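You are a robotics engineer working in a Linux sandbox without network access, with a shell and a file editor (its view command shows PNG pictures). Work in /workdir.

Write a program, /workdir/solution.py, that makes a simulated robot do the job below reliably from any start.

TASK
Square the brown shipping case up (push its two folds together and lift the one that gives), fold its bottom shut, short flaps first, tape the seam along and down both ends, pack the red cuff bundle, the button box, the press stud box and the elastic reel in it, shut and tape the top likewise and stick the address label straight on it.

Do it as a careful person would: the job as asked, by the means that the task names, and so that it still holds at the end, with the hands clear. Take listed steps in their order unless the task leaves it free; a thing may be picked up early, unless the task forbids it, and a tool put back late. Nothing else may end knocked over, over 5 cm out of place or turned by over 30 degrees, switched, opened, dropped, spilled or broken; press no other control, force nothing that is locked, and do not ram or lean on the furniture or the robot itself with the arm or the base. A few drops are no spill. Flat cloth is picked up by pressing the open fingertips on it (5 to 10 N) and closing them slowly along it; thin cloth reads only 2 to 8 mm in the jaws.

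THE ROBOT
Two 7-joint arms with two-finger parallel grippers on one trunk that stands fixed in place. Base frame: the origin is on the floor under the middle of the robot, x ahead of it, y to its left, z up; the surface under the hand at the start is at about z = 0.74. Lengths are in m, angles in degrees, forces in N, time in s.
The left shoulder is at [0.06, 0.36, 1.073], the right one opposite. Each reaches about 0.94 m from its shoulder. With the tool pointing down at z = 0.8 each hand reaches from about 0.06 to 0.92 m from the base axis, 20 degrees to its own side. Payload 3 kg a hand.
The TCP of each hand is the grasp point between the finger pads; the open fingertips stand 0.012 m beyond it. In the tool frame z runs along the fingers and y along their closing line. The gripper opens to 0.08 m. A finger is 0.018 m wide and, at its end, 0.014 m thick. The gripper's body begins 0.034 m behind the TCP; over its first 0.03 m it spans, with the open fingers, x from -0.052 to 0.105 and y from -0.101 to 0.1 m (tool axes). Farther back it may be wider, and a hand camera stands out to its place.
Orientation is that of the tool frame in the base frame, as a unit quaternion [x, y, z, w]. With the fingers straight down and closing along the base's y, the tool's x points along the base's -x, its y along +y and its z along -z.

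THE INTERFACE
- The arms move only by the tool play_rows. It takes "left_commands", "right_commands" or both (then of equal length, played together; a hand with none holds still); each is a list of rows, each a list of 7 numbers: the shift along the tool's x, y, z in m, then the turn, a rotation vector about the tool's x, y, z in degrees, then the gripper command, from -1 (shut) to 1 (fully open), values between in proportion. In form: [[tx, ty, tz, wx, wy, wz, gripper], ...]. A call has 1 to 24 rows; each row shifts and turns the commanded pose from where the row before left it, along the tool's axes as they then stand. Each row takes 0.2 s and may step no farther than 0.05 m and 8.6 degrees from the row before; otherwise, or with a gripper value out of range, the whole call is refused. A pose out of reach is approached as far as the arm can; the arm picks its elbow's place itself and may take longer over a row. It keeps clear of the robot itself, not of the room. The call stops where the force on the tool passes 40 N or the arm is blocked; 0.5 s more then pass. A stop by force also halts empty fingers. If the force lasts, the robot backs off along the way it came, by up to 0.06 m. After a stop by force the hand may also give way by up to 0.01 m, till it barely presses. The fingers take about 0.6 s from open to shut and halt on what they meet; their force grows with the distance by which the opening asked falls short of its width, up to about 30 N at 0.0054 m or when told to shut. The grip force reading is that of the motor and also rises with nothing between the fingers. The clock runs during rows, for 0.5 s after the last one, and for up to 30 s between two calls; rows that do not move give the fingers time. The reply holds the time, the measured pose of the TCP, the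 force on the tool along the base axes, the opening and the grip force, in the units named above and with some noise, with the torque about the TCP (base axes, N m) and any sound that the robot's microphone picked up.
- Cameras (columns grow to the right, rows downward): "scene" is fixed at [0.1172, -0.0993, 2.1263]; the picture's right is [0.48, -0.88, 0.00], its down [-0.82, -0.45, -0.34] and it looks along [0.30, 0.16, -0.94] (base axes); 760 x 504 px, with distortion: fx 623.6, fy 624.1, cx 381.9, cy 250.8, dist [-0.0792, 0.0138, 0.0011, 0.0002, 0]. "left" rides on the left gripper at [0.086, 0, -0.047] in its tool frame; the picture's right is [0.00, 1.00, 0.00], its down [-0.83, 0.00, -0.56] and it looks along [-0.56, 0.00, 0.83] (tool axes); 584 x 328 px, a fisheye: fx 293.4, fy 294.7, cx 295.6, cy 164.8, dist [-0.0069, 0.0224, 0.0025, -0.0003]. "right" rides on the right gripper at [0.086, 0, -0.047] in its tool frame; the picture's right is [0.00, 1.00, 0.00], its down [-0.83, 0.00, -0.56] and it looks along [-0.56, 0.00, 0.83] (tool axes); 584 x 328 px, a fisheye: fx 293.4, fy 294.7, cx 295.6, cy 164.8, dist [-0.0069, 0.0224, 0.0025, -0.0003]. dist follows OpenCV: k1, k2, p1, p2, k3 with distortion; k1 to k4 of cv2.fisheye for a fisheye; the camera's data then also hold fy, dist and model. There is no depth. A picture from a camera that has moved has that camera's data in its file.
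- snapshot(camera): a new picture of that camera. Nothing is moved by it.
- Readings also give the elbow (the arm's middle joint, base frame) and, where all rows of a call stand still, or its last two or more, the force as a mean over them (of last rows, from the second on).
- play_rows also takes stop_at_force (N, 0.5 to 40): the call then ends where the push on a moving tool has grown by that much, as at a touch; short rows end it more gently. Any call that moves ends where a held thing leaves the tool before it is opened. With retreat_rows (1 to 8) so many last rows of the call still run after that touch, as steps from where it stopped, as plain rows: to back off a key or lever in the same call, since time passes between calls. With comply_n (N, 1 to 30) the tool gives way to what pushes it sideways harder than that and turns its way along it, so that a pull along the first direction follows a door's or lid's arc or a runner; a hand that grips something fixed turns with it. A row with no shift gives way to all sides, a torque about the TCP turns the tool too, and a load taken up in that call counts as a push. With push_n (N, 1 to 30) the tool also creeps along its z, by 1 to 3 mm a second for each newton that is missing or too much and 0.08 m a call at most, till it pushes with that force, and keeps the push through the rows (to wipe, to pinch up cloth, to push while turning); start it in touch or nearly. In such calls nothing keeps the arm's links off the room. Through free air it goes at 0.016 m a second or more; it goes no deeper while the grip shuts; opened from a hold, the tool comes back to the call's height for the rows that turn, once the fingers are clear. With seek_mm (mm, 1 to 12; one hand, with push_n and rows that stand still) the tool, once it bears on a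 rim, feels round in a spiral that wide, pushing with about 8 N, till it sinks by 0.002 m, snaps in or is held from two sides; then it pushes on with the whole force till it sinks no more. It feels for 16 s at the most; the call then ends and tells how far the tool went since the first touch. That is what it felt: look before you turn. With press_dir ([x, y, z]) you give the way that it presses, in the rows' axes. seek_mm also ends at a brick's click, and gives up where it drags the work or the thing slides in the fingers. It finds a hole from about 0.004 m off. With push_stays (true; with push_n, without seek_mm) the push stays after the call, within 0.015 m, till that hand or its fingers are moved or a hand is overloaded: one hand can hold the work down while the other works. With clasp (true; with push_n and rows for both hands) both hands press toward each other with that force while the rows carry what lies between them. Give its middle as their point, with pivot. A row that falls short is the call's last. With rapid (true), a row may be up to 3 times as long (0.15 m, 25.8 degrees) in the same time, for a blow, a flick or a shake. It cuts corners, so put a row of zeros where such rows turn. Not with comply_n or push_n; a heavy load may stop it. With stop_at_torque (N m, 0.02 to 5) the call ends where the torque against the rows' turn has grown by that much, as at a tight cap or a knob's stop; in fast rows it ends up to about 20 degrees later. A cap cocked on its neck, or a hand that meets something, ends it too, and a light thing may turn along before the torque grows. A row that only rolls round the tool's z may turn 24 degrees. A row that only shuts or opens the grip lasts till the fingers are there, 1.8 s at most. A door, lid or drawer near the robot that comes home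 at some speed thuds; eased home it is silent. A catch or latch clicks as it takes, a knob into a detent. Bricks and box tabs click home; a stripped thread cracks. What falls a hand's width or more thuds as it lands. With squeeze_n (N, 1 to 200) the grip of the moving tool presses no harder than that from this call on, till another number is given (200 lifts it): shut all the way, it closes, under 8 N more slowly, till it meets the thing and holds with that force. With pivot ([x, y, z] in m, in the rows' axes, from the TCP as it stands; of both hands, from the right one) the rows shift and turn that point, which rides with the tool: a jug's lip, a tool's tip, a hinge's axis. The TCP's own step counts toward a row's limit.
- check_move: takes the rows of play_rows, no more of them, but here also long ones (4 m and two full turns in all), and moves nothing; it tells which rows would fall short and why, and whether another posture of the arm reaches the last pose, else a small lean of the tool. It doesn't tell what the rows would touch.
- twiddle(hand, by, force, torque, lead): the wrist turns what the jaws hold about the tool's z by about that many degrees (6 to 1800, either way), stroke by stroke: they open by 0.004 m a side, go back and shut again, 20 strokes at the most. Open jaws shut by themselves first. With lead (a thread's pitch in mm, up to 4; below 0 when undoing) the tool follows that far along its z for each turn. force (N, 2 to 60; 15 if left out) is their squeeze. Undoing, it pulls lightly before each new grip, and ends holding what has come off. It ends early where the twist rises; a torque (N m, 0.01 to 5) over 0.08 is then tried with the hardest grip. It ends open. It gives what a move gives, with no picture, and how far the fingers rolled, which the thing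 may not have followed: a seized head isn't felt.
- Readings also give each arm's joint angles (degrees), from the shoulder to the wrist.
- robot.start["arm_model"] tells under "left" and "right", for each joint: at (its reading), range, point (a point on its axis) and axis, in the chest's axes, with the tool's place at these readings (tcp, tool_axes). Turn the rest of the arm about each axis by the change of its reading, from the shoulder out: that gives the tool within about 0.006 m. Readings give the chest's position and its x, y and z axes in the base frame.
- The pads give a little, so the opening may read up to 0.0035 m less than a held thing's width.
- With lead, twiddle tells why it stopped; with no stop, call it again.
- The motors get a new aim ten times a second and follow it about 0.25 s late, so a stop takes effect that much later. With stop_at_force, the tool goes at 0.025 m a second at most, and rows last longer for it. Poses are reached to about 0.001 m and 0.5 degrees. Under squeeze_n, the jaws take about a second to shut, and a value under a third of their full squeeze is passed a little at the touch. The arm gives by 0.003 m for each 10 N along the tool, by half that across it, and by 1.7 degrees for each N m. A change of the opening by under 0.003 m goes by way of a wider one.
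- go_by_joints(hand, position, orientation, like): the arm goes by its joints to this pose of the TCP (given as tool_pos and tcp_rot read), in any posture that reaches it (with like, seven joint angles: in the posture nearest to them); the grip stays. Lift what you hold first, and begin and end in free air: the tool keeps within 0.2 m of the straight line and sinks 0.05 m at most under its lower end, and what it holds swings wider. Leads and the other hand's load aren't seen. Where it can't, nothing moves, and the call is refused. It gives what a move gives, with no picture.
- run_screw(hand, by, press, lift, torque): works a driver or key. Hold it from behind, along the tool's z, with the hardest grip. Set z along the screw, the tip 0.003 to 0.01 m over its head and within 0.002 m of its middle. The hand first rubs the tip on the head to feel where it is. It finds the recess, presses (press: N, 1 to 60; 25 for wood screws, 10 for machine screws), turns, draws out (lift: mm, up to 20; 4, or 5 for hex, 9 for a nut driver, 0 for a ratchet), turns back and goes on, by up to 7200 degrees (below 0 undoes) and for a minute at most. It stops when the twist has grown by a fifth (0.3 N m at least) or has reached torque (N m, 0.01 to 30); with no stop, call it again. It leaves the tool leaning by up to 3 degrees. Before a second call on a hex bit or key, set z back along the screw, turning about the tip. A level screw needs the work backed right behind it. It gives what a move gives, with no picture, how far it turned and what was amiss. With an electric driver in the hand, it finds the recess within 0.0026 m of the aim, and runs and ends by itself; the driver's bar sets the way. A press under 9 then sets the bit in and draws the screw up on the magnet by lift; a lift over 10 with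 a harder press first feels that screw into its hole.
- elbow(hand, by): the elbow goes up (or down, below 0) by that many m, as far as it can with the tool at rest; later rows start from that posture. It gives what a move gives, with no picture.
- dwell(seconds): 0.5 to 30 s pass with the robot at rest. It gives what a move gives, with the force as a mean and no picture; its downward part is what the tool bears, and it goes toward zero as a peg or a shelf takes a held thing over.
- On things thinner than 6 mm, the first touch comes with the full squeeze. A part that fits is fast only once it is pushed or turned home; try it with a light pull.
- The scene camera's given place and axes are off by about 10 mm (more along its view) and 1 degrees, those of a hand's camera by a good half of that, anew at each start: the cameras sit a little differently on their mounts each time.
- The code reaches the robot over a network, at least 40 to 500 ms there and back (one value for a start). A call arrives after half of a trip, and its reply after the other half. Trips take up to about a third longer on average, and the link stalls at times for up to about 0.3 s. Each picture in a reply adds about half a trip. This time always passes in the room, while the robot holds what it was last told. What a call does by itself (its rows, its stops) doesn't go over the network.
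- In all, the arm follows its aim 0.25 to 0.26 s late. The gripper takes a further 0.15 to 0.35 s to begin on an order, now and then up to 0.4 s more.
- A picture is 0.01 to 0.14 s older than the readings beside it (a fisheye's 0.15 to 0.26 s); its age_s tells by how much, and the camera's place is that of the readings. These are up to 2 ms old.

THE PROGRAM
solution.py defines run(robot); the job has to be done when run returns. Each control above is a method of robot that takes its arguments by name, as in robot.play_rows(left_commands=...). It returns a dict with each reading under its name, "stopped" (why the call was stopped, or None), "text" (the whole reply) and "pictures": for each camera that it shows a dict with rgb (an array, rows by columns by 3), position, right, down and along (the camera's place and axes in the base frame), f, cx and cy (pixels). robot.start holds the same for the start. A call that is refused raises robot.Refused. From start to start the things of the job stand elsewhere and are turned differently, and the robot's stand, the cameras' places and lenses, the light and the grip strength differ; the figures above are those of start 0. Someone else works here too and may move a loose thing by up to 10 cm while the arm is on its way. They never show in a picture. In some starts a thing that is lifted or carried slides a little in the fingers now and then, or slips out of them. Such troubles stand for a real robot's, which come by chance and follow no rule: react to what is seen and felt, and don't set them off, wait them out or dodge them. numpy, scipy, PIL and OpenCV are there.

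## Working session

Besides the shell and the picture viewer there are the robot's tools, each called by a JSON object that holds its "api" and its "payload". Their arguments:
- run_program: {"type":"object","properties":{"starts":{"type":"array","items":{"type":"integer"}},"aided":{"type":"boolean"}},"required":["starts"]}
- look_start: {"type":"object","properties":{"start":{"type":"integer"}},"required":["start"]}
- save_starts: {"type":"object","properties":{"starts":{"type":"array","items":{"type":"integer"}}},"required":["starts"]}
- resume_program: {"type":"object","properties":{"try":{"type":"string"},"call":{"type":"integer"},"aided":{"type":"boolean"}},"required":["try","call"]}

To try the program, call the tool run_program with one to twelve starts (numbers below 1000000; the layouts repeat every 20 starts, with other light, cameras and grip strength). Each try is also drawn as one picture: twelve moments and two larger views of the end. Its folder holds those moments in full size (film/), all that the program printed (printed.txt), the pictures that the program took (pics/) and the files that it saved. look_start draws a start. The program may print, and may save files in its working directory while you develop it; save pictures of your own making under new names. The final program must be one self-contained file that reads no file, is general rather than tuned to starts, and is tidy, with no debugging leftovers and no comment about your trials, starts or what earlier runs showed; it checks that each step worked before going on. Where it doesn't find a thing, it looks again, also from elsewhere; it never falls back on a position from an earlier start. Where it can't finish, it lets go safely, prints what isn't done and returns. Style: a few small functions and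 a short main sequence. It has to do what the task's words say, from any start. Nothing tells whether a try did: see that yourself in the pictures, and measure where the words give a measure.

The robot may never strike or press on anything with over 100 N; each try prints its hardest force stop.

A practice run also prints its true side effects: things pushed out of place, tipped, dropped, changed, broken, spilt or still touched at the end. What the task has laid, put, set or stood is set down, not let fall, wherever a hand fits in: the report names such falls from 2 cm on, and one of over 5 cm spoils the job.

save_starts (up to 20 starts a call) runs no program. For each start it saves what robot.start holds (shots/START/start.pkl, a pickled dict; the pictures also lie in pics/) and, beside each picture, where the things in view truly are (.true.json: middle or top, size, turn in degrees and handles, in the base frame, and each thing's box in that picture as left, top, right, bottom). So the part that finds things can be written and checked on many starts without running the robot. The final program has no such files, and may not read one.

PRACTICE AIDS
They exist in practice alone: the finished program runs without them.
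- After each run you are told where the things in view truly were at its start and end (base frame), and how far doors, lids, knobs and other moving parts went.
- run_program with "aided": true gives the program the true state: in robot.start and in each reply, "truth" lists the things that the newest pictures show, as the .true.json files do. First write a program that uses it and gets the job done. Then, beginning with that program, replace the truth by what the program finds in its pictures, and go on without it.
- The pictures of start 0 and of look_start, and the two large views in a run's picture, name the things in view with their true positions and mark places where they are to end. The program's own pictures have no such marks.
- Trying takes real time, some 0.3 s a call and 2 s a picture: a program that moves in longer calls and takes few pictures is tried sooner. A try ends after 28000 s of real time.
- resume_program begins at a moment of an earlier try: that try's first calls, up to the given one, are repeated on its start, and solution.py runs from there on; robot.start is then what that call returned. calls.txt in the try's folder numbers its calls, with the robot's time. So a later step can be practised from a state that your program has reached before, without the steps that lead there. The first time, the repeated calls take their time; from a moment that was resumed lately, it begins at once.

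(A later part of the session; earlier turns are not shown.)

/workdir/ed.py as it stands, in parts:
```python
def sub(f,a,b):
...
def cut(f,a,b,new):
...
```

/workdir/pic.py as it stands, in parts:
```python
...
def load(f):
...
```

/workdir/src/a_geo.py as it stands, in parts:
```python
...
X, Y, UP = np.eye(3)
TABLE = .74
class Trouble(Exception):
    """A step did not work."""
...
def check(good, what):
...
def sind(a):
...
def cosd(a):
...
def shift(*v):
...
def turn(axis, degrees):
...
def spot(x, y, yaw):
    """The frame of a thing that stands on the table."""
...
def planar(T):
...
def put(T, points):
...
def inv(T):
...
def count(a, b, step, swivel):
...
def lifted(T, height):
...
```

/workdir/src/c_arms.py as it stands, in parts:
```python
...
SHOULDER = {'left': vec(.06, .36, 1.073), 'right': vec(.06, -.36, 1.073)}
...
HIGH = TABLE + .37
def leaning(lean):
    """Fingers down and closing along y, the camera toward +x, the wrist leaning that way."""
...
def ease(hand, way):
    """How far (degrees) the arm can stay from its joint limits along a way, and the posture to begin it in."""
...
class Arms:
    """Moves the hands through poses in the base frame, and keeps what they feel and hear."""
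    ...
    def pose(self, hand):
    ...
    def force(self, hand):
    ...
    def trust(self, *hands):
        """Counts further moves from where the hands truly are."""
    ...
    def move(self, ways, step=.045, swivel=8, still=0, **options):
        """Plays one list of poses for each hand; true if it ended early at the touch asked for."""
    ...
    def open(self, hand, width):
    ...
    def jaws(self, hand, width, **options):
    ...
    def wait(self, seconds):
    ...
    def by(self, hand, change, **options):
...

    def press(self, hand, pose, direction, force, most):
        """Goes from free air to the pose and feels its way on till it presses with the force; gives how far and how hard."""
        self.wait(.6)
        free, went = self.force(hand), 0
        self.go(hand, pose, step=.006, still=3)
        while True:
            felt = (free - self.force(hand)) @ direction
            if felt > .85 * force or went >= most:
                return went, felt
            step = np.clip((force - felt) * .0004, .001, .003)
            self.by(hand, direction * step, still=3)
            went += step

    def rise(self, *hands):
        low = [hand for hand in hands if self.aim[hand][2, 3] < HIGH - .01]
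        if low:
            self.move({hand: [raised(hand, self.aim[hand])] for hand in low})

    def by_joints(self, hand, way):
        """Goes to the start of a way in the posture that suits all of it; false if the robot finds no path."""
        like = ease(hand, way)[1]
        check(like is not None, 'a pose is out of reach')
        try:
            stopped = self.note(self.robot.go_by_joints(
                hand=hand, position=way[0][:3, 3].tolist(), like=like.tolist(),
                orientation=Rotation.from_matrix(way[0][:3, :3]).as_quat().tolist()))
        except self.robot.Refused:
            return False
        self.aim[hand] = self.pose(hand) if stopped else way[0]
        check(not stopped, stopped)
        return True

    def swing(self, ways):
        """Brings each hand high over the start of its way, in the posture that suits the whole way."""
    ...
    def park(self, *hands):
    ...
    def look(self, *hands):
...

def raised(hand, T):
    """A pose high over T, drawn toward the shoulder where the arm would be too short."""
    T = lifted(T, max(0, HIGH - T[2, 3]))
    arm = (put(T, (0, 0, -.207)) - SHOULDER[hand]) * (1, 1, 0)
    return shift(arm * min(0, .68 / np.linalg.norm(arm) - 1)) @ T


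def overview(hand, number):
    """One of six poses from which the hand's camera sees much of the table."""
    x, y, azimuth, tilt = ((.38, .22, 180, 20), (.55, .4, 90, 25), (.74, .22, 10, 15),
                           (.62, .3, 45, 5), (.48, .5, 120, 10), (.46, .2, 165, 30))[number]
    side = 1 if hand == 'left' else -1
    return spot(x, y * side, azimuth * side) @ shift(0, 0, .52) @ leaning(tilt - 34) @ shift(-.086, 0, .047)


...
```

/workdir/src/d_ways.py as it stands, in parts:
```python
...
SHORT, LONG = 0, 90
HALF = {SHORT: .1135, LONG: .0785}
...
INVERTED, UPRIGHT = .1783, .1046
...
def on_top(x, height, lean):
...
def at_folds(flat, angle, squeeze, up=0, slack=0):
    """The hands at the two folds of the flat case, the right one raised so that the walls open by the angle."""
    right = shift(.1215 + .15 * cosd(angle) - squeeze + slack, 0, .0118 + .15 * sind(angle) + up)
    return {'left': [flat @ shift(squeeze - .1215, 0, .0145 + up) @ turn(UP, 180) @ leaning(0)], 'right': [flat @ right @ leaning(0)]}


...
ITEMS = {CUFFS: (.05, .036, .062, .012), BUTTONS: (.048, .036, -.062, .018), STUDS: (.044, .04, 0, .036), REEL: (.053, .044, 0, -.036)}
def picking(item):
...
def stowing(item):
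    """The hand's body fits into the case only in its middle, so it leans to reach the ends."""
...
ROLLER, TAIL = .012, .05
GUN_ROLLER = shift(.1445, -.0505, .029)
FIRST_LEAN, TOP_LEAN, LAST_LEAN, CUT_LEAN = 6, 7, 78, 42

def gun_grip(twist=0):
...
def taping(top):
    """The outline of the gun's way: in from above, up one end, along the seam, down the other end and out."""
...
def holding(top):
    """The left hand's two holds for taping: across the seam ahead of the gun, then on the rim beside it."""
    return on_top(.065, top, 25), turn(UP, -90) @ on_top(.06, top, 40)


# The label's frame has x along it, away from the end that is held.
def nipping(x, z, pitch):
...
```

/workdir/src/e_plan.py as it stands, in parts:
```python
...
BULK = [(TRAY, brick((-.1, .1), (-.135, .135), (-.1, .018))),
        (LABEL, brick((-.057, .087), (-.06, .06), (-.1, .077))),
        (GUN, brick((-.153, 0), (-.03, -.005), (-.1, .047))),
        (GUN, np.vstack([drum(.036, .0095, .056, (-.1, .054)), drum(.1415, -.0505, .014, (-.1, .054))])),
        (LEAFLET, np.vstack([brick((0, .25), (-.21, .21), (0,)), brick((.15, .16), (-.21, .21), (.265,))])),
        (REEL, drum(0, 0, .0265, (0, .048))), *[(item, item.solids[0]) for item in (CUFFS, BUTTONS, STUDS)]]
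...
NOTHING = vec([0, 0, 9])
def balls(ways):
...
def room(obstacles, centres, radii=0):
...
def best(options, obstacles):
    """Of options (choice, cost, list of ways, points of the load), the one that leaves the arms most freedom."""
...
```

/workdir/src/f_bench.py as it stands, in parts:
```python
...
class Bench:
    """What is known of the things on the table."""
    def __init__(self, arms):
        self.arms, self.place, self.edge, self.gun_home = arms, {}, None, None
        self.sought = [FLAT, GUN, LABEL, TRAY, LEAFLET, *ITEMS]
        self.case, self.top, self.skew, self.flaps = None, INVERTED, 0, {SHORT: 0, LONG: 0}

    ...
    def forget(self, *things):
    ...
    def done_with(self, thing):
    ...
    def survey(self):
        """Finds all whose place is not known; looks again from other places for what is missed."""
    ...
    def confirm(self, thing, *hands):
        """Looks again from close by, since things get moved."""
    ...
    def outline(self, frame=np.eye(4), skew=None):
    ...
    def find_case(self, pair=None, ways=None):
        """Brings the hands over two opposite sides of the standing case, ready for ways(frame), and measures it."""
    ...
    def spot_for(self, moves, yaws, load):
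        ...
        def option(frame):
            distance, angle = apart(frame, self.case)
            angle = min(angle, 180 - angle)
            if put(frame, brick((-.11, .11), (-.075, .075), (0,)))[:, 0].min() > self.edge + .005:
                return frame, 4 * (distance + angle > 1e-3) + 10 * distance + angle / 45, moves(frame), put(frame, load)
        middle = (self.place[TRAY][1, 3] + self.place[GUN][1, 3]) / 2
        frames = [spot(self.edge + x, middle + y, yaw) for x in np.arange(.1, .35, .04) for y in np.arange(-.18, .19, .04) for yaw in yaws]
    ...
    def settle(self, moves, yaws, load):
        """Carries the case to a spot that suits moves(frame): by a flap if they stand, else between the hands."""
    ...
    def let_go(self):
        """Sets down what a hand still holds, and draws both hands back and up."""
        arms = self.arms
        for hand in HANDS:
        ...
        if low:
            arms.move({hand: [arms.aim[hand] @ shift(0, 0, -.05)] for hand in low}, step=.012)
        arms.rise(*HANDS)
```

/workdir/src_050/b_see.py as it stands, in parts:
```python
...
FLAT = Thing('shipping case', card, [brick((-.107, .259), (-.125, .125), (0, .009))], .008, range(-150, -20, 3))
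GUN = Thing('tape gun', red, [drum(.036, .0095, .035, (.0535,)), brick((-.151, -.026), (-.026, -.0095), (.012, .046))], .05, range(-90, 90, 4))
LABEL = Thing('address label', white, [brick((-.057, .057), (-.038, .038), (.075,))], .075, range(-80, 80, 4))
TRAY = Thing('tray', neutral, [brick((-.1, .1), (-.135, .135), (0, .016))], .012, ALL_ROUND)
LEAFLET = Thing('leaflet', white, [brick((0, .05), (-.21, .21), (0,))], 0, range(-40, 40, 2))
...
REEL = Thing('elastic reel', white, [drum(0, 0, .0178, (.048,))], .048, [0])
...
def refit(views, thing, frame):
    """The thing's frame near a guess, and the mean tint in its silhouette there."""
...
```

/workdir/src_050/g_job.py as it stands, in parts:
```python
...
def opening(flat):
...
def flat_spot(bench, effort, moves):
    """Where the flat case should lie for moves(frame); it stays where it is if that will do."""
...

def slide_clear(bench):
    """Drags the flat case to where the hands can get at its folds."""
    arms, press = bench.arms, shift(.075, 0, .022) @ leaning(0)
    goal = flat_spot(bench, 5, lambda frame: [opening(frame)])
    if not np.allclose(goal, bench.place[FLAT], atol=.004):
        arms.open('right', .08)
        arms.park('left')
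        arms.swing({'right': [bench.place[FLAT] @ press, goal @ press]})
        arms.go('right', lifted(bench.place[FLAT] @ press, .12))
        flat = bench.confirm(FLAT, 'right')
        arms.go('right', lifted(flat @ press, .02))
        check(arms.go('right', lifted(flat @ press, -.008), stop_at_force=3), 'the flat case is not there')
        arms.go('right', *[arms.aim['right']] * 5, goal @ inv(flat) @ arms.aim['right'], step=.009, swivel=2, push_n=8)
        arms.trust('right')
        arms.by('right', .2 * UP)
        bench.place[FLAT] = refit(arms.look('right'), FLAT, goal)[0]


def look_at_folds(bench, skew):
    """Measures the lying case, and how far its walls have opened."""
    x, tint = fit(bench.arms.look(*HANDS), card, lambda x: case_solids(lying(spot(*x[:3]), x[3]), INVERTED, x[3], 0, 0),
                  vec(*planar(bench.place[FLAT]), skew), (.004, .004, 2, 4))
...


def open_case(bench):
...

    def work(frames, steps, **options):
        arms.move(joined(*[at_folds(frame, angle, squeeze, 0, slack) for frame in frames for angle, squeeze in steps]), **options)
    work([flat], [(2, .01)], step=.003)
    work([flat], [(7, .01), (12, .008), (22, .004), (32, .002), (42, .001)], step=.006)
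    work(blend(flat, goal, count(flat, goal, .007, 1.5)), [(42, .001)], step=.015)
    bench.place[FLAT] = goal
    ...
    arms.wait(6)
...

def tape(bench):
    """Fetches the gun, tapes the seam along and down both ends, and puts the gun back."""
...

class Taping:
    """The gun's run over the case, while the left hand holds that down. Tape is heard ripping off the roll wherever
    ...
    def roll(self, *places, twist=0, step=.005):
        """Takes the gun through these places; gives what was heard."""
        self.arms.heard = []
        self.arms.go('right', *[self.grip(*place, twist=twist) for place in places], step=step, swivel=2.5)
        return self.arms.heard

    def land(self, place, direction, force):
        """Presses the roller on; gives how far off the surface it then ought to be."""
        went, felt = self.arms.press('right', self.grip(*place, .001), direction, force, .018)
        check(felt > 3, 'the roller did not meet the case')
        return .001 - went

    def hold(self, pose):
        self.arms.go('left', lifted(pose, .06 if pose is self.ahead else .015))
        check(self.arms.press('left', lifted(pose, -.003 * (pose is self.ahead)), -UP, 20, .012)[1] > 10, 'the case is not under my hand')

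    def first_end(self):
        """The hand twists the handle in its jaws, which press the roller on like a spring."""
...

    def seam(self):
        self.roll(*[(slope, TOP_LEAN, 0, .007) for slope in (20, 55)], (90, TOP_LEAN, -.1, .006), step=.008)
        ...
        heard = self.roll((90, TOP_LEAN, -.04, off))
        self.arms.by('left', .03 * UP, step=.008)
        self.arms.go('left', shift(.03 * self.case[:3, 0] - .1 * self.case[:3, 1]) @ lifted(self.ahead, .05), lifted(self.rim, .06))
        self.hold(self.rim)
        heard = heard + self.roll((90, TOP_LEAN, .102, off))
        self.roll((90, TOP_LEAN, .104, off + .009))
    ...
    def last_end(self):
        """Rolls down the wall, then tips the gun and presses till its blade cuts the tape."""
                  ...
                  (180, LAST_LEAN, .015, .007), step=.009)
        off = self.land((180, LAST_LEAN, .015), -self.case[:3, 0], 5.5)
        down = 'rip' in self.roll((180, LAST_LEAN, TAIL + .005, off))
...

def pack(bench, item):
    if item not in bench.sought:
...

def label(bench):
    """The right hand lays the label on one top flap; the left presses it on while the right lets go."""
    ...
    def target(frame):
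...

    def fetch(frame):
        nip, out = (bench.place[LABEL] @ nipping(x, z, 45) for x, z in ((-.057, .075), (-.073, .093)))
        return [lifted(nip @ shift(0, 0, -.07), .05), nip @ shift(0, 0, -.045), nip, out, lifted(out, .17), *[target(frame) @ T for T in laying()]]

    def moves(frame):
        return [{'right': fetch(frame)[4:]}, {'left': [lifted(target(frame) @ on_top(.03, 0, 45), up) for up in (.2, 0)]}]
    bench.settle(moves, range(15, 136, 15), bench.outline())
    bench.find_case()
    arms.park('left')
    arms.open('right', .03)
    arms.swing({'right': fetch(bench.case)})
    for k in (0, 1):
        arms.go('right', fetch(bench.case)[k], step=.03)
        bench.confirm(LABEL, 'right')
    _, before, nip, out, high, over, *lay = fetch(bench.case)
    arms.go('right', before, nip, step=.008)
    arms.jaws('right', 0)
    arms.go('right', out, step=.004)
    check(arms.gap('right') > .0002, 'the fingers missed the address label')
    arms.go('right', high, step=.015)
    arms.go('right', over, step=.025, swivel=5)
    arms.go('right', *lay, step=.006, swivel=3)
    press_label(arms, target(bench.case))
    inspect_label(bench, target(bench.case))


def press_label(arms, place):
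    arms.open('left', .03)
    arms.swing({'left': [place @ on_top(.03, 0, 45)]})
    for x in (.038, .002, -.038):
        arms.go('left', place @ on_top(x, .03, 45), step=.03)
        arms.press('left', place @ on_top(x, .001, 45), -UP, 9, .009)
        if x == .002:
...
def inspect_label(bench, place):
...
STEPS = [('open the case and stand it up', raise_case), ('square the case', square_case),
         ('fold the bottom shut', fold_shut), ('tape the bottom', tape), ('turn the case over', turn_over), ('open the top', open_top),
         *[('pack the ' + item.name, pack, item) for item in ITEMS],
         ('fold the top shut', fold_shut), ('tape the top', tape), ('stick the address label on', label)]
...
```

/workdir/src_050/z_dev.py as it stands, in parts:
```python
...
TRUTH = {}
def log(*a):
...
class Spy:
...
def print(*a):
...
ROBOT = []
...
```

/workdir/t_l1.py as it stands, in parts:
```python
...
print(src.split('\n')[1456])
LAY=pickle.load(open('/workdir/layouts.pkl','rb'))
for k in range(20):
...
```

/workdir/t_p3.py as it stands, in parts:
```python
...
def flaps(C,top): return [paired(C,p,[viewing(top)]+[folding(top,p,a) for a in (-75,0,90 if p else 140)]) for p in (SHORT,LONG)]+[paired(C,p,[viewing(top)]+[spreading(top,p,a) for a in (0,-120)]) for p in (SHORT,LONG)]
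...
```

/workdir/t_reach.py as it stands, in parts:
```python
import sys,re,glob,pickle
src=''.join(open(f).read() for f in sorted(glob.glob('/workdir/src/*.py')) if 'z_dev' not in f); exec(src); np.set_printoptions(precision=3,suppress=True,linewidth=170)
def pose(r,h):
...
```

```bash
cd /workdir && cat t_rolls.py; python t_rolls.py 050; ./show 050_start64 185 200 170;  ./show 050_start78 185 204 170
```

```text
import sys,re,glob
for d in sorted(glob.glob(f'runs/{sys.argv[1]}_start*')):
    cur=[];step=''
    def flush():
        if cur: print(d[-3:],step,' '.join(cur)); cur.clear()
    for l in open(d+'/log.txt'):
        if l.startswith('#'): flush(); step=l.split()[0]
        m=re.match(r"\s+roll \[(.*?)\] (\S*) \[(.*)\] call (\d+)",l)
        if m:
            p=list(map(float,m[1].split())); h=m[3]; s=('r%d'%h.count('rip') if 'rip' in h else '')+('S' if 'snap' in h else '')+''.join('!'+w for w in re.findall(r"'(\w+)'",h) if w not in('rip','snap'))
            if p[0]==0: cur.append((f't{m[2]}' if p[2]<-.02 else 'up')+(':'+s if s else '') if s or p[2]>-.02 else '.')
            elif p[0]==90: cur.append(f'top{p[3]*1000:.0f}:{s}' if s else '.')
            else: cur.append(f'L{p[1]:.0f}/{p[3]*1000:.0f}:{s}' if s or p[1]>70 and p[2]>.04 else '.')
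        if l.startswith('TROUBLE') and 'to tape' in l: cur.append('TROUBLE '+l.split(': ',1)[1][:45]+' '+l.split()[-1]); flush()
    flush()
t62 #3 t0:r1 . up:r1 up . top-6:r2 top-6:r5 . . L78/-10:r1 . . L42/-13:S .
t62 #11 . t1.5:r1 . up:r1 up . top-8:r2 top-8:r5 . . L78/-8:r2S . . L42/-11:S .
t64 #3 . . . . . t12:r1 . up:r1 up . top-2:r2 top-2:r5 . . L78/-18: . . . . . . . . TROUBLE the tape did not go down the end ['tape:1312' 209
t64 #3 TROUBLE the tape gun slipped from the fingers ['tape: 236
t64 #3 . . . . t8:r1 . up:r1 up . top-3:r2 top-3:r5 . . L78/-10: . . . L41/-16:S .
t64 #11 . . . . t8:r1 . up:r1 up . top-5:r2 top-5:r5 . . L78/-18:r1 L50/-17:r1S . . . . . . .
t65 #3 t0:r1 . up:r1 up . top-10:r2 top-10:r5 . . L78/-14:r1 . . L42/-17:S .
t65 #11 . t1.5:r1 . up:r1 up . top-8:r2 TROUBLE a pose was out of reach ['tape:1314', 'put_gu 456
t65 #11 TROUBLE stopped in row 2 (right hand): the held thing 459
t65 #11 TROUBLE a pose was out of reach ['recover:1496', 'let 460
t69 #3 . t1.5:r1 . up:r1 up . top-9:r2 top-9:r5 . . L78/-11:r1 . . L42/-14:S .
t69 #11 . t1.5:r1 . up:r1 up . top-8:r2 top-8:r5 . . L78/-11:r2S . . L42/-14:S .
t70 #3 t0:r1 . up:r1 up . top-7:r2 top-7:r4 . . L78/-15:r1 . . L42/-18:S .
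t70 #11 . t1.5:r1 . up:r1 up . top-9:r2 top-9:r5 . . L78/-10:r2S . . L42/-13:S .
t71 #3 . . t3:r1 . up up . top-6:r2 top-6:r5 . . L78/-15:r1 . . L42/-18:S .
t71 #11 . . . . t8:r1 . up:r1 up . top-2:r2 top-2:r5 . . L78/-7:r2S L50/-6:r1 . . L41/-13:S .
t72 #3 . t1.5:r1 . up:r1 up . top-5:r2 top-5:r4 . . L78/-8:r1 . . L42/-11:S . TROUBLE stopped in row 6 (right hand): the held thing 244
t72 #3 TROUBLE the tape gun is not where I saw it ['tape:129 263
t72 #3 . t1.5:r1 . up:r1 up . top-6:r2 top-6:r5 . . L78/-6:r2 . . L42/-9:S .
t72 #11 . t1.5:r1 . up:r1 up . top-6:r2 top-6:r5 . . L78/-5:r2S . . L42/-8:S .
t73 #3 . t1.5:r1 . up:r1 up . top-5:r2 top-5:r5 . . L78/-8:r1 . . L42/-11:S .
t75 #3 . t1.5:r1 . up:r1 up . top-7:r2 top-7:r5 . . L78/-5:r1 . . L42/-8:S .
t75 #11 TROUBLE stopped in row 1 (right hand): the force on t 385
t75 #11 . t1.5:r1 . up:r1 up . top-6:r2 top-6:r5 . . L78/-6:r2S . . L42/-9:S .
t78 #3 . . . . t8:r1 . up:r1 up . top-1:r2 top-1:r5 . . L78/-8: . . . . . . . . TROUBLE the tape did not go down the end ['tape:1312' 213
t78 #3 . . . . . . up:r1 up . . top-3:S . . L78/-5:r2 . . . L41/-11:S .
185 425s press:504 r [.35 .028 .975] F[-3.7 1.3 -3.3] T.59 g.0232 m7
186 426s press:504 r [.35 .027 .975] F[-3. .3 -3.9] T.52 g.0233 m8
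187 428s press:504 r [.351 .027 .975] F[-4. .9 -3.7] T.64 g.0233 m8
188 429s press:504 r [.352 .026 .975] F[-4.1 1. -3.3] T.65 g.0238 m8
189 431s press:504 r [.354 .026 .975] F[-3.4 1. -3.7] T.63 g.0242 m8
190 432s press:504 r [.355 .025 .975] F[-4. 2.8 -3.9] T.68 g.0241 m8
191 434s press:504 r [.355 .025 .976] F[-4.1 1.1 -2.9] T.63 g.0245 m8
192 435s press:504 r [.356 .025 .975] F[-3.5 1.2 -3.2] T.68 g.0244 m8 heard: rip
193 437s roll:1346 r [.357 .024 .934] F[-3.5 1.4 -4.4] T.60 g.0245 m12
194 440s roll:1346 r [.409 .01 1.012] F[-.1 . -4. ] T.28 g.0245 m18
195 442s roll:1346 r [.429 .004 1.026] F[ . . -2.8] T.25 g.0246 m21
196 443s roll:1346 r [.432 .004 1.028] F[-4.7 2.1 -2. ] T.54 g.0246 m21
197 444s roll:1346 r [.436 .004 1.03 ] F[-7.3 2.6 1.3] T.62 g.0247 m22
198 445s roll:1346 r [.442 .003 1.033] F[-8.7 2.4 2. ] T.63 g.0255 m23
199 445s roll:1346 r [.446 .002 1.035] F[-9. 2.7 4.9] T.67 g.0264 m23
200 446s roll:1346 r [.451 .001 1.036] F[-1.9 3. 5.7] T.63 g.0273 m24
185 461s roll:1346 r [ .409 -.025 1.058] F[ .3 .5 -4.5] T.28 g.022 m16
186 464s roll:1346 r [ .37 -.02 .976] F[ . -.3 -3.2] T.30 g.022 m11
187 465s wait:489 l [ .692 -.008 .934] F[-3.9 .8 19.8] T.23 g.0796 m53 r [ .369 -.02 .976] F[ . -1.4 -3.3] T.31 g.022 m11
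188 467s press:498 r [ .375 -.021 .976] F[-.1 .4 -4.2] T.32 g.022 m12
189 468s press:504 r [ .376 -.021 .976] F[-2.6 .7 -3.3] T.48 g.022 m12
190 470s press:504 r [ .377 -.021 .976] F[-3.4 -.2 -3.2] T.54 g.022 m12 heard: rip
191 472s press:504 r [ .378 -.021 .976] F[-4.3 .3 -4.1] T.59 g.022 m12 heard: rip
192 473s press:504 r [ .378 -.021 .976] F[-4.1 1.6 -3.9] T.58 g.022 m12
193 475s press:504 r [ .38 -.021 .976] F[-4.1 .6 -4.1] T.60 g.0223 m13
194 476s press:504 r [ .381 -.022 .976] F[-3. .6 -4.7] T.62 g.0227 m13
195 478s press:504 r [ .382 -.022 .976] F[-4.3 .7 -3.5] T.69 g.0227 m13
196 480s press:504 r [ .383 -.022 .976] F[-5. 1.3 -2.4] T.63 g.0231 m13
197 482s roll:1346 r [ .383 -.022 .936] F[-2.6 -1. -3.8] T.58 g.0232 m15
198 485s roll:1346 r [ .438 -.029 1.013] F[ .2 .2 -4. ] T.28 g.0235 m21
199 487s roll:1346 r [ .458 -.032 1.028] F[-.3 -.1 -3.9] T.27 g.0235 m24
200 488s roll:1346 r [ .463 -.033 1.029] F[ .5 .3 -3.1] T.28 g.0235 m25
201 489s roll:1346 r [ .466 -.033 1.03 ] F[-3.6 1.3 -1.6] T.61 g.0235 m25
202 490s roll:1346 r [ .471 -.033 1.033] F[-6.2 .9 -.3] T.74 g.0236 m26
203 491s roll:1346 r [ .476 -.033 1.035] F[-1. .8 2.7] T.68 g.0246 m27
204 492s roll:1346 r [ .481 -.033 1.037] F[-11. 1.5 5.3] T.83 g.0254 m28
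```

```bash
cd /workdir && cat > t_l2.py <<'E'
import sys,os,pickle,glob
src=''.join(open(f).read() for f in sorted(glob.glob('/workdir/src/*.py')) if 'z_dev' not in f)
exec(src); np.set_printoptions(precision=3,suppress=True,linewidth=170)
LAY=pickle.load(open('/workdir/layouts.pkl','rb'))
def nip(x,z,pitch,cam): return shift(x, 0, z) @ turn(UP, 180) @ leaning(90 - pitch) @ turn(UP, cam)
for k in range(20):
    F,e=LAY[k]; L=F['address label']; G=F['tape gun']
    obs=[ConvexHull(put(F[t.name],s)).equations for t,s in BULK if t in (GUN,LEAFLET)]
    row=[]
    for cam in (-90,90):
      for p in (35,45,55,65):
        entry=L@nip(-.057,.075,p,cam)@shift(0,0,.003)
        entry=shift(put(L,(.009*sind(p),0,.009*cosd(p)))-L[:3,3])@entry
        held=L@nip(-.019-.035*cosd(p),.075+.035*sind(p),p,cam)
        way=[lifted(entry @ shift(0, 0, -.07), .05), entry @ shift(0, 0, -.03), entry, held, held@shift(0,0,-.03)]
        row.append('%3d/%3d'%(1000*room(obs,*balls({'r':way})),ease('right',[raised('right',way[0]),*way,lifted(way[-1],.12)])[0]))
    print('%2d'%k,planar(L),*row)
E
python t_l2.py; python - <<'E'
import json
T=json.load(open('/workdir/shots/9/pics/000_scene.true.json')) if False else None
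import glob
f=glob.glob('/workdir/shots/9/pics/*scene*.true.json')[0]
for t in json.load(open(f)) if isinstance(json.load(open(f)),list) else json.load(open(f))['things']:
    if 'label' in t['name'] or 'feed' in t['name'] or 'disp' in t['name']: print(t)
E
```

```text
 0 [ 0.751 -0.3   -0.25 ]  39/  3  46/ 22  51/ 28  56/ 29  51/  3  62/ 20  67/ 25  69/ 26
 1 [ 0.794 -0.237 12.875]  40/  5  46/ 25  51/ 29  56/ 29  51/  5  58/ 26  60/ 29  64/ 29
 2 [ 0.712 -0.165 34.875]  -4/  9   8/ 23  14/ 25  17/ 28  -4/ 21   8/ 28  14/ 27  17/ 28
 3 [ 0.853 -0.254 -6.125]  58/ 26  65/ 28  71/ 29  66/ 29  72/ 24  76/ 23  70/ 24  62/ 24
 4 [ 0.716 -0.27  20.75 ]  33/  6  34/  9  36/ 25  44/ 29  33/ 11  34/ 25  36/ 28  44/ 29
 5 [ 0.745 -0.197 -0.5  ]  52/ 15  59/ 27  64/ 28  69/ 29  78/ 16  93/  6  87/ 17  80/ 17
 6 [ 0.807 -0.215  1.   ]  39/ 15  46/ 29  51/ 29  56/ 29  53/ 15  67/ 25  71/ 25  74/ 25
 7 [ 0.787 -0.349 -7.25 ]  40/  9  46/ 27  51/ 27  56/ 29  87/  9  82/ 23  75/ 25  70/ 26
 8 [  0.833  -0.115 -11.5  ]  87/ 26  81/ 28  82/ 29  81/ 29  87/ 26  81/ 16  82/ 14  81/ 14
 9 [ 0.764 -0.12   3.5  ]  52/ 22  62/ 28  68/ 29  74/ 29  72/ 22  85/  6  90/ 10  99/ 24
10 [ 0.701 -0.321 -5.5  ]  47/  4  50/ 19  54/ 28  59/ 29  72/  4  86/  6  84/ 25  78/ 25
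11 [ 0.807 -0.303  4.625]  39/  4  45/ 25  47/ 28  49/ 29  45/  4  45/ 25  47/ 28  49/ 29
12 [ 0.826 -0.197 35.   ] -10/ 19   5/ 24   6/ 29  16/ 29 -10/ 29   5/ 28   6/ 29  16/ 29
13 [ 0.916 -0.2   33.5  ] -10/ 18   8/ 28  11/ 29  16/ 25 -10/ 26   8/ 29  11/ 29  16/ 24
14 [  0.783  -0.246 -29.25 ]  39/ 25  46/ 26  51/ 29  56/ 29  74/ 28  76/ 26  78/ 19  72/ 11
15 [ 0.852 -0.194 12.25 ]  36/ 10  36/ 27  39/ 29  44/ 29  36/ 10  36/ 27  39/ 29  44/ 29
16 [ 0.834 -0.208 -8.   ]  41/ 27  46/ 28  51/ 29  56/ 29  24/ 27  24/ 21  23/ 23  22/ 23
17 [  0.746  -0.107 -28.875]  83/ 26  81/ 28  82/ 29  88/ 29  41/ 26  41/ 28  39/ 26  42/ 22
18 [  0.797  -0.282 -20.25 ] 102/ 26 101/ 26 101/ 29 100/ 29 102/ 26 101/ 18 101/ 21  96/ 21
19 [ 0.932 -0.273  7.5  ]  53/ 21  62/ 29  70/ 29  77/ 26  68/ 23  81/ 29  88/ 29  96/ 26
{'name': 'address label', 'centre': [0.764, -0.12, 0.815], 'size': [0.076, 0.114, 0.0], 'yaw': -86.0, 'tilt': 0, 'foot_top_z': [0.814, 0.816], 'box': [563, 192, 627, 271]}
```

```bash
cd /workdir && python - <<'E'
from ed import *
# ---- arms
cut('c_arms.py','    def press(self','    def by_joints(','''    def press(self, hand, pose, direction, force, most):
        """Goes from free air to the pose and feels its way on till it presses with the force, or till what it holds
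        pries the jaws apart; gives how far and how hard."""
        self.wait(.6)
        free, gap, went = self.force(hand), self.gap(hand), 0
        self.go(hand, pose, step=.006, still=3)
        while True:
            felt = (free - self.force(hand)) @ direction
            if felt > .85 * force or went >= most or self.grip[hand] == -1 and self.gap(hand) > gap + .00035:
                return went, felt
            step = np.clip((force - felt) * .0004, .001, .003)
            self.by(hand, direction * step, still=3)
            went += step

    def rise(self, *hands):
        """Lifts the hands high over the table; where an arm falls short, it is drawn toward its shoulder."""
        for pull in (0, .04, .08):
            low = [hand for hand in hands if self.aim[hand][2, 3] < HIGH - .01]
            if low:
                with contextlib.suppress(OutOfReach):
                    self.move({hand: [raised(hand, self.aim[hand], pull)] for hand in low})

''')
cut('c_arms.py','def raised(','def overview(','''def raised(hand, T, pull=0):
    """A pose high over T, drawn toward the shoulder where the arm would be too short."""
    T = lifted(T, max(0, HIGH - T[2, 3]))
    arm = (put(T, (0, 0, -.207)) - SHOULDER[hand]) * (1, 1, 0)
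    return shift(arm / np.linalg.norm(arm) * (min(0, .68 - np.linalg.norm(arm)) - pull)) @ T


''')
sub('f_bench.py','''        if low:
            arms.move({hand: [arms.aim[hand] @ shift(0, 0, -.05)] for hand in low}, step=.012)
''','''        if low:
            with contextlib.suppress(OutOfReach):
                arms.move({hand: [arms.aim[hand] @ shift(0, 0, -.05)] for hand in low}, step=.012)
''')
# ---- opening
sub('d_ways.py','''    return {'left': [flat @ shift(squeeze - .1215, 0, .0145 + up) @ turn(UP, 180) @ leaning(0)], 'right': [flat @ right @ leaning(0)]}''',
'''    left = shift(squeeze - .1215, 0, .0145 + .002 * sind(angle) + up) @ turn(UP, 180)
    return {'left': [flat @ left @ leaning(0)], 'right': [flat @ right @ leaning(0)]}''')
cut('g_job.py','def slide_clear(','def look_at_folds(','''def slide_clear(bench):
    """Drags the flat case to where the hands can get at its folds."""
    arms, press = bench.arms, shift(.075, 0, .022) @ leaning(0)
    for _ in range(3):
        goal = flat_spot(bench, 5, lambda frame: [opening(frame)])
        if np.allclose(goal, bench.place[FLAT], atol=.004):
            return
        arms.open('right', .08)
        arms.park('left')
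        arms.swing({'right': [bench.place[FLAT] @ press, goal @ press]})
        arms.go('right', lifted(bench.place[FLAT] @ press, .12))
        flat = bench.confirm(FLAT, 'right')
        arms.go('right', lifted(flat @ press, .02))
        check(arms.go('right', lifted(flat @ press, -.008), stop_at_force=3), 'the flat case is not there')
        arms.go('right', *[arms.aim['right']] * 5, goal @ inv(flat) @ arms.aim['right'], step=.009, swivel=2, push_n=8)
        arms.trust('right')
        arms.by('right', .2 * UP)
        bench.place[FLAT] = refit(arms.look('right'), FLAT, goal)[0]


''')
sub('g_job.py','''    work([flat], [(2, .01)], step=.003)
    work([flat], [(7, .01), (12, .008), (22, .004), (32, .002), (42, .001)], step=.006)
''','''    work([flat], [(2, .011)], step=.003)
    work([flat], [(7, .011), (12, .009), (22, .004)], step=.006, still=3)
    if (arms.force('right') - arms.force('left')) @ flat[:3, 0] > 2 * 14:
        work([flat], [(12, .004), (2, .002), (2, -.012)], step=.006)
        raise Trouble('the fold did not give')
    work([flat], [(32, .002), (42, .001)], step=.006)
''')
# ---- packing room
sub('f_bench.py','''                return frame, 4 * (distance + angle > 1e-3) + 10 * distance + angle / 45, moves(frame), put(frame, load)
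''','''                effort = 4 * (distance + angle > 1e-3) + 10 * distance + angle / 45
                return frame, effort + 250 * overhang(put(frame, load)), moves(frame), put(frame, load)

        def overhang(points):
            """How far the upright case reaches into the room that a hand needs over the items."""
            items = [self.place[item][:3, 3] for item in ITEMS if item in self.place and self.top == UPRIGHT]
            return max([0] + [.11 - np.hypot(*(points - middle).T[:2]).min() for middle in items])
''')
cut('g_job.py','def pack(bench','def label(bench','''def pick(bench, item):
    """Takes the item up in the left hand; gives the pose where it was gripped."""
    arms, width = bench.arms, ITEMS[item][0]

    def grip(yaw):
        return bench.place[item] @ turn(UP, yaw) @ picking(item)
    others = [put(bench.place[thing], solid) for thing, solid in BULK if thing in bench.place and thing not in (item, TRAY)]
    yaw = best([(yaw, 0, [{'left': [grip(yaw), lifted(grip(yaw), .06)]}], NOTHING) for yaw in range(0, 360, 30 if item is REEL else 180)],
               [ConvexHull(solid).equations for solid in others + bench.outline(bench.case)])[0]
    check(yaw is not None, f'I cannot reach the {item.name}')
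    arms.open('left', width + .016)
    arms.swing({'left': [grip(yaw)]})
    arms.go('left', lifted(grip(yaw), .08))
    bench.confirm(item, 'left')
    hold = grip(yaw)
    arms.go('left', lifted(hold, .035), step=.02)
    bench.forget(item)
    check(not arms.go('left', hold, step=.006, stop_at_force=5), 'the fingers came down on something')
    check(.03 < arms.jaws('left', 0) < width + .012, f'the fingers missed the {item.name}')
    arms.go('left', lifted(hold, .2), step=.025)
    return hold


def lower(arms, pose):
    """Brings the item in the left hand down till it touches; true if that is at the pose."""
    arms.go('left', lifted(pose, .09), step=.035)
    arms.go('left', lifted(pose, -.008), step=.005, stop_at_force=3)
    return arms.aim['left'][2, 3] < pose[2, 3] + .02


def release(arms):
    arms.jaws('left', arms.gap('left') + .007)
    arms.by('left', .17 * UP, step=.025)


def pack(bench, item):
    """Sets an item on the floor of the case; one that does not get down there goes back to the tray."""
    arms, drop = bench.arms, bench.case @ stowing(item)
    if item in bench.place and (abs(put(inv(bench.case), bench.place[item][:3, 3])[:2]) < (HALF[SHORT], HALF[LONG])).all():
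        bench.done_with(item)
    if item not in bench.sought:
        return
    hold = pick(bench, item)
    arms.swing({'left': [lifted(drop, .17), drop]})
    check(arms.gap('left') > .03, f'the {item.name} slipped from the fingers')
    bench.done_with(item)
    if not lower(arms, drop):
        bench.sought.append(item)
        arms.by('left', .17 * UP, step=.025)
        arms.swing({'left': [hold]})
        lower(arms, hold)
    release(arms)
    check(item not in bench.sought, f'the {item.name} did not go in')


''')
# ---- taping
sub('d_ways.py',"FIRST_LEAN, TOP_LEAN, LAST_LEAN, CUT_LEAN = 6, 7, 78, 42","FIRST_LEAN, TOP_LEAN, LAST_LEAN, CUT_LEAN = 6, 7, 82, 42")
sub('d_ways.py',"return on_top(.065, top, 25), turn(UP, -90) @ on_top(.06, top, 40)","return on_top(.065, top, 20), turn(UP, -90) @ on_top(.064, top, 35)")
cut('g_job.py','def tape(bench):','class Taping','''def gun_handle(bench):
    return bench.place[GUN] @ GUN_ROLLER @ gun_grip()


def take_gun(bench, later):
    """Grips the gun's handle with the palm resting on it, and lifts it."""
    arms = bench.arms
    arms.park('left')
    arms.open('right', .052)
    arms.swing({'right': [gun_handle(bench), *later]})
    for height in (.2, .08):
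        arms.go('right', lifted(gun_handle(bench), height))
        bench.confirm(GUN, 'right')
    grip = gun_handle(bench)
    bench.gun_home = grip if bench.gun_home is None else bench.gun_home
    bench.forget(GUN)
    arms.go('right', lifted(grip, .025), step=.02)
    arms.go('right', lifted(grip, .004), step=.005)
    check(abs(arms.jaws('right', 0) - .022) < .003, 'the fingers missed the handle of the tape gun')
    arms.jaws('right', .026)
    arms.go('right', grip, step=.002)
    arms.jaws('right', 0)
    arms.by('right', .03 * UP, step=.005)
    arms.go('right', lifted(grip, bench.top + .27), step=.03)
    check(arms.gap('right') > .015, 'the tape gun slipped from the fingers')


def put_gun_back(bench):
    arms, high = bench.arms, lifted(bench.gun_home, bench.top + .27)
    arms.rise('left')
    check(arms.gap('right') > .015, 'the tape gun slipped from the fingers')
    arms.by('right', max(0, high[2, 3] - arms.aim['right'][2, 3]) * UP, step=.03)
    arms.go('right', high, lifted(bench.gun_home, .04), step=.035, swivel=6)
    arms.go('right', lifted(bench.gun_home, -.006), step=.004, stop_at_force=3)
    arms.jaws('right', .052)
    arms.by('right', .12 * UP)
    bench.place[GUN] = bench.gun_home @ inv(GUN_ROLLER @ gun_grip())
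    bench.confirm(GUN, 'right')


def tape(bench):
    """Fetches the gun, tapes the seam along and down both ends, and puts the gun back where it lay."""
    if bench.taped != bench.top:
        tape_seam(bench)
    elif not np.allclose(gun_handle(bench), bench.gun_home, atol=.015):
        take_gun(bench, [bench.gun_home])
        put_gun_back(bench)
    bench.gun_home = None


def tape_seam(bench):
    arms, top = bench.arms, bench.top

    def carry(frame):
        high = lifted(gun_handle(bench), top + .27)
        return [high, *[frame @ T @ gun_grip() for T in taping(top)], high]

    def moves(frame):
        (ahead, rim), way = (frame @ T for T in holding(top)), carry(frame)
        return [{'right': way}, {'left': [ahead, ahead, rim, rim, rim], 'right': way[2:7]}]
    bench.settle(moves, range(-195, -89, 15), bench.outline())
    bench.find_case()
    check(bench.flaps[LONG] > 25, 'the long flaps have sprung back')
    way = carry(bench.case)
    take_gun(bench, way)
    try:
        arms.go('right', *way[1:3], step=.03, swivel=5)
        run = Taping(bench)
        run.first_end()
        run.seam()
        bench.flaps = {SHORT: 90, LONG: 90}
        run.last_end()
        bench.taped = top
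    finally:
        put_gun_back(bench)


''')
sub('f_bench.py',"self.arms, self.place, self.edge, self.gun_home = arms, {}, None, None","self.arms, self.place, self.edge, self.gun_home, self.taped = arms, {}, None, None, None")
sub('g_job.py',"check(felt > 3, 'the roller did not meet the case')","check(felt > 2, 'the roller did not meet the case')")
sub('g_job.py','''        self.arms.by('left', .03 * UP, step=.008)
        self.arms.go('left', shift(.03 * self.case[:3, 0] - .1 * self.case[:3, 1]) @ lifted(self.ahead, .05), lifted(self.rim, .06))
        self.hold(self.rim)
''','''        self.change_hold()
''')
sub('g_job.py','''    def seam(self):''','''    def change_hold(self):
        arms, aside = self.arms, shift(.03 * self.case[:3, 0] - .1 * self.case[:3, 1] + .05 * UP)
        arms.by('left', .03 * UP, step=.008)
        try:
            arms.go('left', aside @ self.ahead, lifted(self.rim, .06))
        except OutOfReach:
            arms.park('left')
            arms.swing({'left': [aside @ self.rim, self.rim]})
            arms.go('left', aside @ self.rim)
        self.hold(self.rim)

    def seam(self):''')
cut('g_job.py',"        off = self.land((180, LAST_LEAN, .015)","\n\n# ----","""        self.arms.heard = []
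        off = self.land((180, LAST_LEAN, .015), -self.case[:3, 0], 5.5)
        heard = self.arms.heard
        for depth in np.arange(TAIL + .004, min(.067, self.top - .049), .006):
            heard = heard + self.roll((180, LAST_LEAN, depth, off))
            if 'snap' in heard:
                break
        self.roll((180, 50, depth, off + .001), step=.009)
        for k in range(6):
            if 'snap' in self.roll((180, CUT_LEAN + 1 - .8 * k, depth, off - .003 * k), step=.006):
                break
        self.roll((180, CUT_LEAN, TAIL, .025), step=.009)
        self.arms.go('right', self.case @ taping(self.top)[-1] @ gun_grip(), step=.03, swivel=5)
        check(heard.count('rip') > 1 or self.again, 'the tape did not go down the end')
""")
# ---- label
cut('d_ways.py',"# The label's frame has x along it",None,'''# The label's frame has x along it, away from the end that is held. That third of it is bent up at CREASE.
CREASE, NIP, PITCH = -.019, .032, 55


def nipping(x, z, pitch):
    return shift(x, 0, z) @ turn(UP, 180) @ leaning(90 - pitch) @ turn(UP, -90)


def bending(pitch, height=0):
    return nipping(CREASE - NIP * cosd(pitch), height + NIP * sind(pitch), pitch)


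def peeling():
    """The lower finger goes in under the label's overhanging end and bends it up; then it is drawn off."""
    under = nipping(-.057 + .016 * sind(PITCH), LABEL.height + .016 * cosd(PITCH), PITCH) @ shift(0, 0, .006)
    bent = bending(PITCH, LABEL.height)
    return [lifted(under @ shift(0, 0, -.07), .05), under @ shift(0, 0, -.035), under, bent,
            bent @ shift(0, 0, -.035), lifted(bent @ shift(0, 0, -.035), .17)]


def laying():
    """The label's far end touches first; at last only the third of it that is held still slopes."""
    return [nipping(.057 - .108 * cosd(46), .108 * sind(46) + up, 35) for up in (.08, .005)] + [bending(51)]
''')
cut('g_job.py',"    def fetch(frame):","def press_label(",'''    def fetch(frame):
        return [bench.place[LABEL] @ T for T in peeling()] + [target(frame) @ T for T in laying()]

    def moves(frame):
        return [{'right': fetch(frame)[5:]}, {'left': [lifted(target(frame) @ on_top(.03, 0, 45), up) for up in (.2, 0)]}]
    bench.settle(moves, range(15, 136, 15), bench.outline())
    bench.find_case()
    over, *lay = fetch(bench.case)[6:]
    peel_label(bench, [over, *lay])
    arms.go('right', over, step=.025, swivel=5)
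    arms.go('right', *lay, step=.006, swivel=3)
    press_label(arms, target(bench.case))
    inspect_label(bench, target(bench.case))


def peel_label(bench, later):
    arms = bench.arms
    arms.park('left')
    arms.open('right', .038)
    arms.swing({'right': [bench.place[LABEL] @ T for T in peeling()] + later})
    for T in peeling()[:2]:
        arms.go('right', bench.place[LABEL] @ T, step=.03)
        bench.confirm(LABEL, 'right')
    _, before, under, bent, off, high = (bench.place[LABEL] @ T for T in peeling())
    arms.go('right', before, under, step=.008)
    arms.go('right', bent, step=.003)
    arms.jaws('right', 0)
    arms.go('right', off, step=.003)
    arms.go('right', high, step=.015)


''')
E
cat > dev/x_label.py <<'E'
def peel_test(bench):
    global PEEK
    a = bench.arms
    go = a.go
    def go2(hand, *p, **k):
        global PEEK
        if k.get('step') == .008: PEEK = ['scene']
        return go(hand, *p, **k)
    a.go = go2
    L = bench.place[LABEL]
    log('label', planar(L))
    try:
        peel_label(bench, [])
    except Trouble as e: log('TROUBLE', e)
    PEEK = []
    log('hand', put(inv(L), a.pose('right')[:3, 3]), TRUTH['address label'], 'in tool', put(inv(a.pose('right')), TRUTH['address label']['centre']))
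    a.look('right')
    a.go('right', shift(a.aim['right'][:3, 3] - (L @ nipping(0, 0, 35))[:3, 3]) @ L @ nipping(0, 0, 35))
    P = a.aim['right'][:3, 3] + .04 * L[:3, 0]
    a.swing({'left': [spot(P[0] - .02, P[1] + .27, 90) @ shift(0, 0, P[2] - TABLE + .06) @ leaning(15)]})
    a.go('left', spot(P[0] - .02, P[1] + .27, 90) @ shift(0, 0, P[2] - TABLE + .06) @ leaning(15))
    a.look('left', 'right')
    log('hand', put(inv(L), a.pose('right')[:3, 3]), TRUTH['address label'], 'in tool', put(inv(a.pose('right')), TRUTH['address label']['centre']))
ALL = STEPS = [('peel', peel_test)]
def run(robot):
    robot = Spy(robot); ROBOT[:] = [robot]; b = Bench(Arms(robot)); b.survey(); peel_test(b)
E
./mk add=dev/x_label.py
```

```text
1774 lines
```

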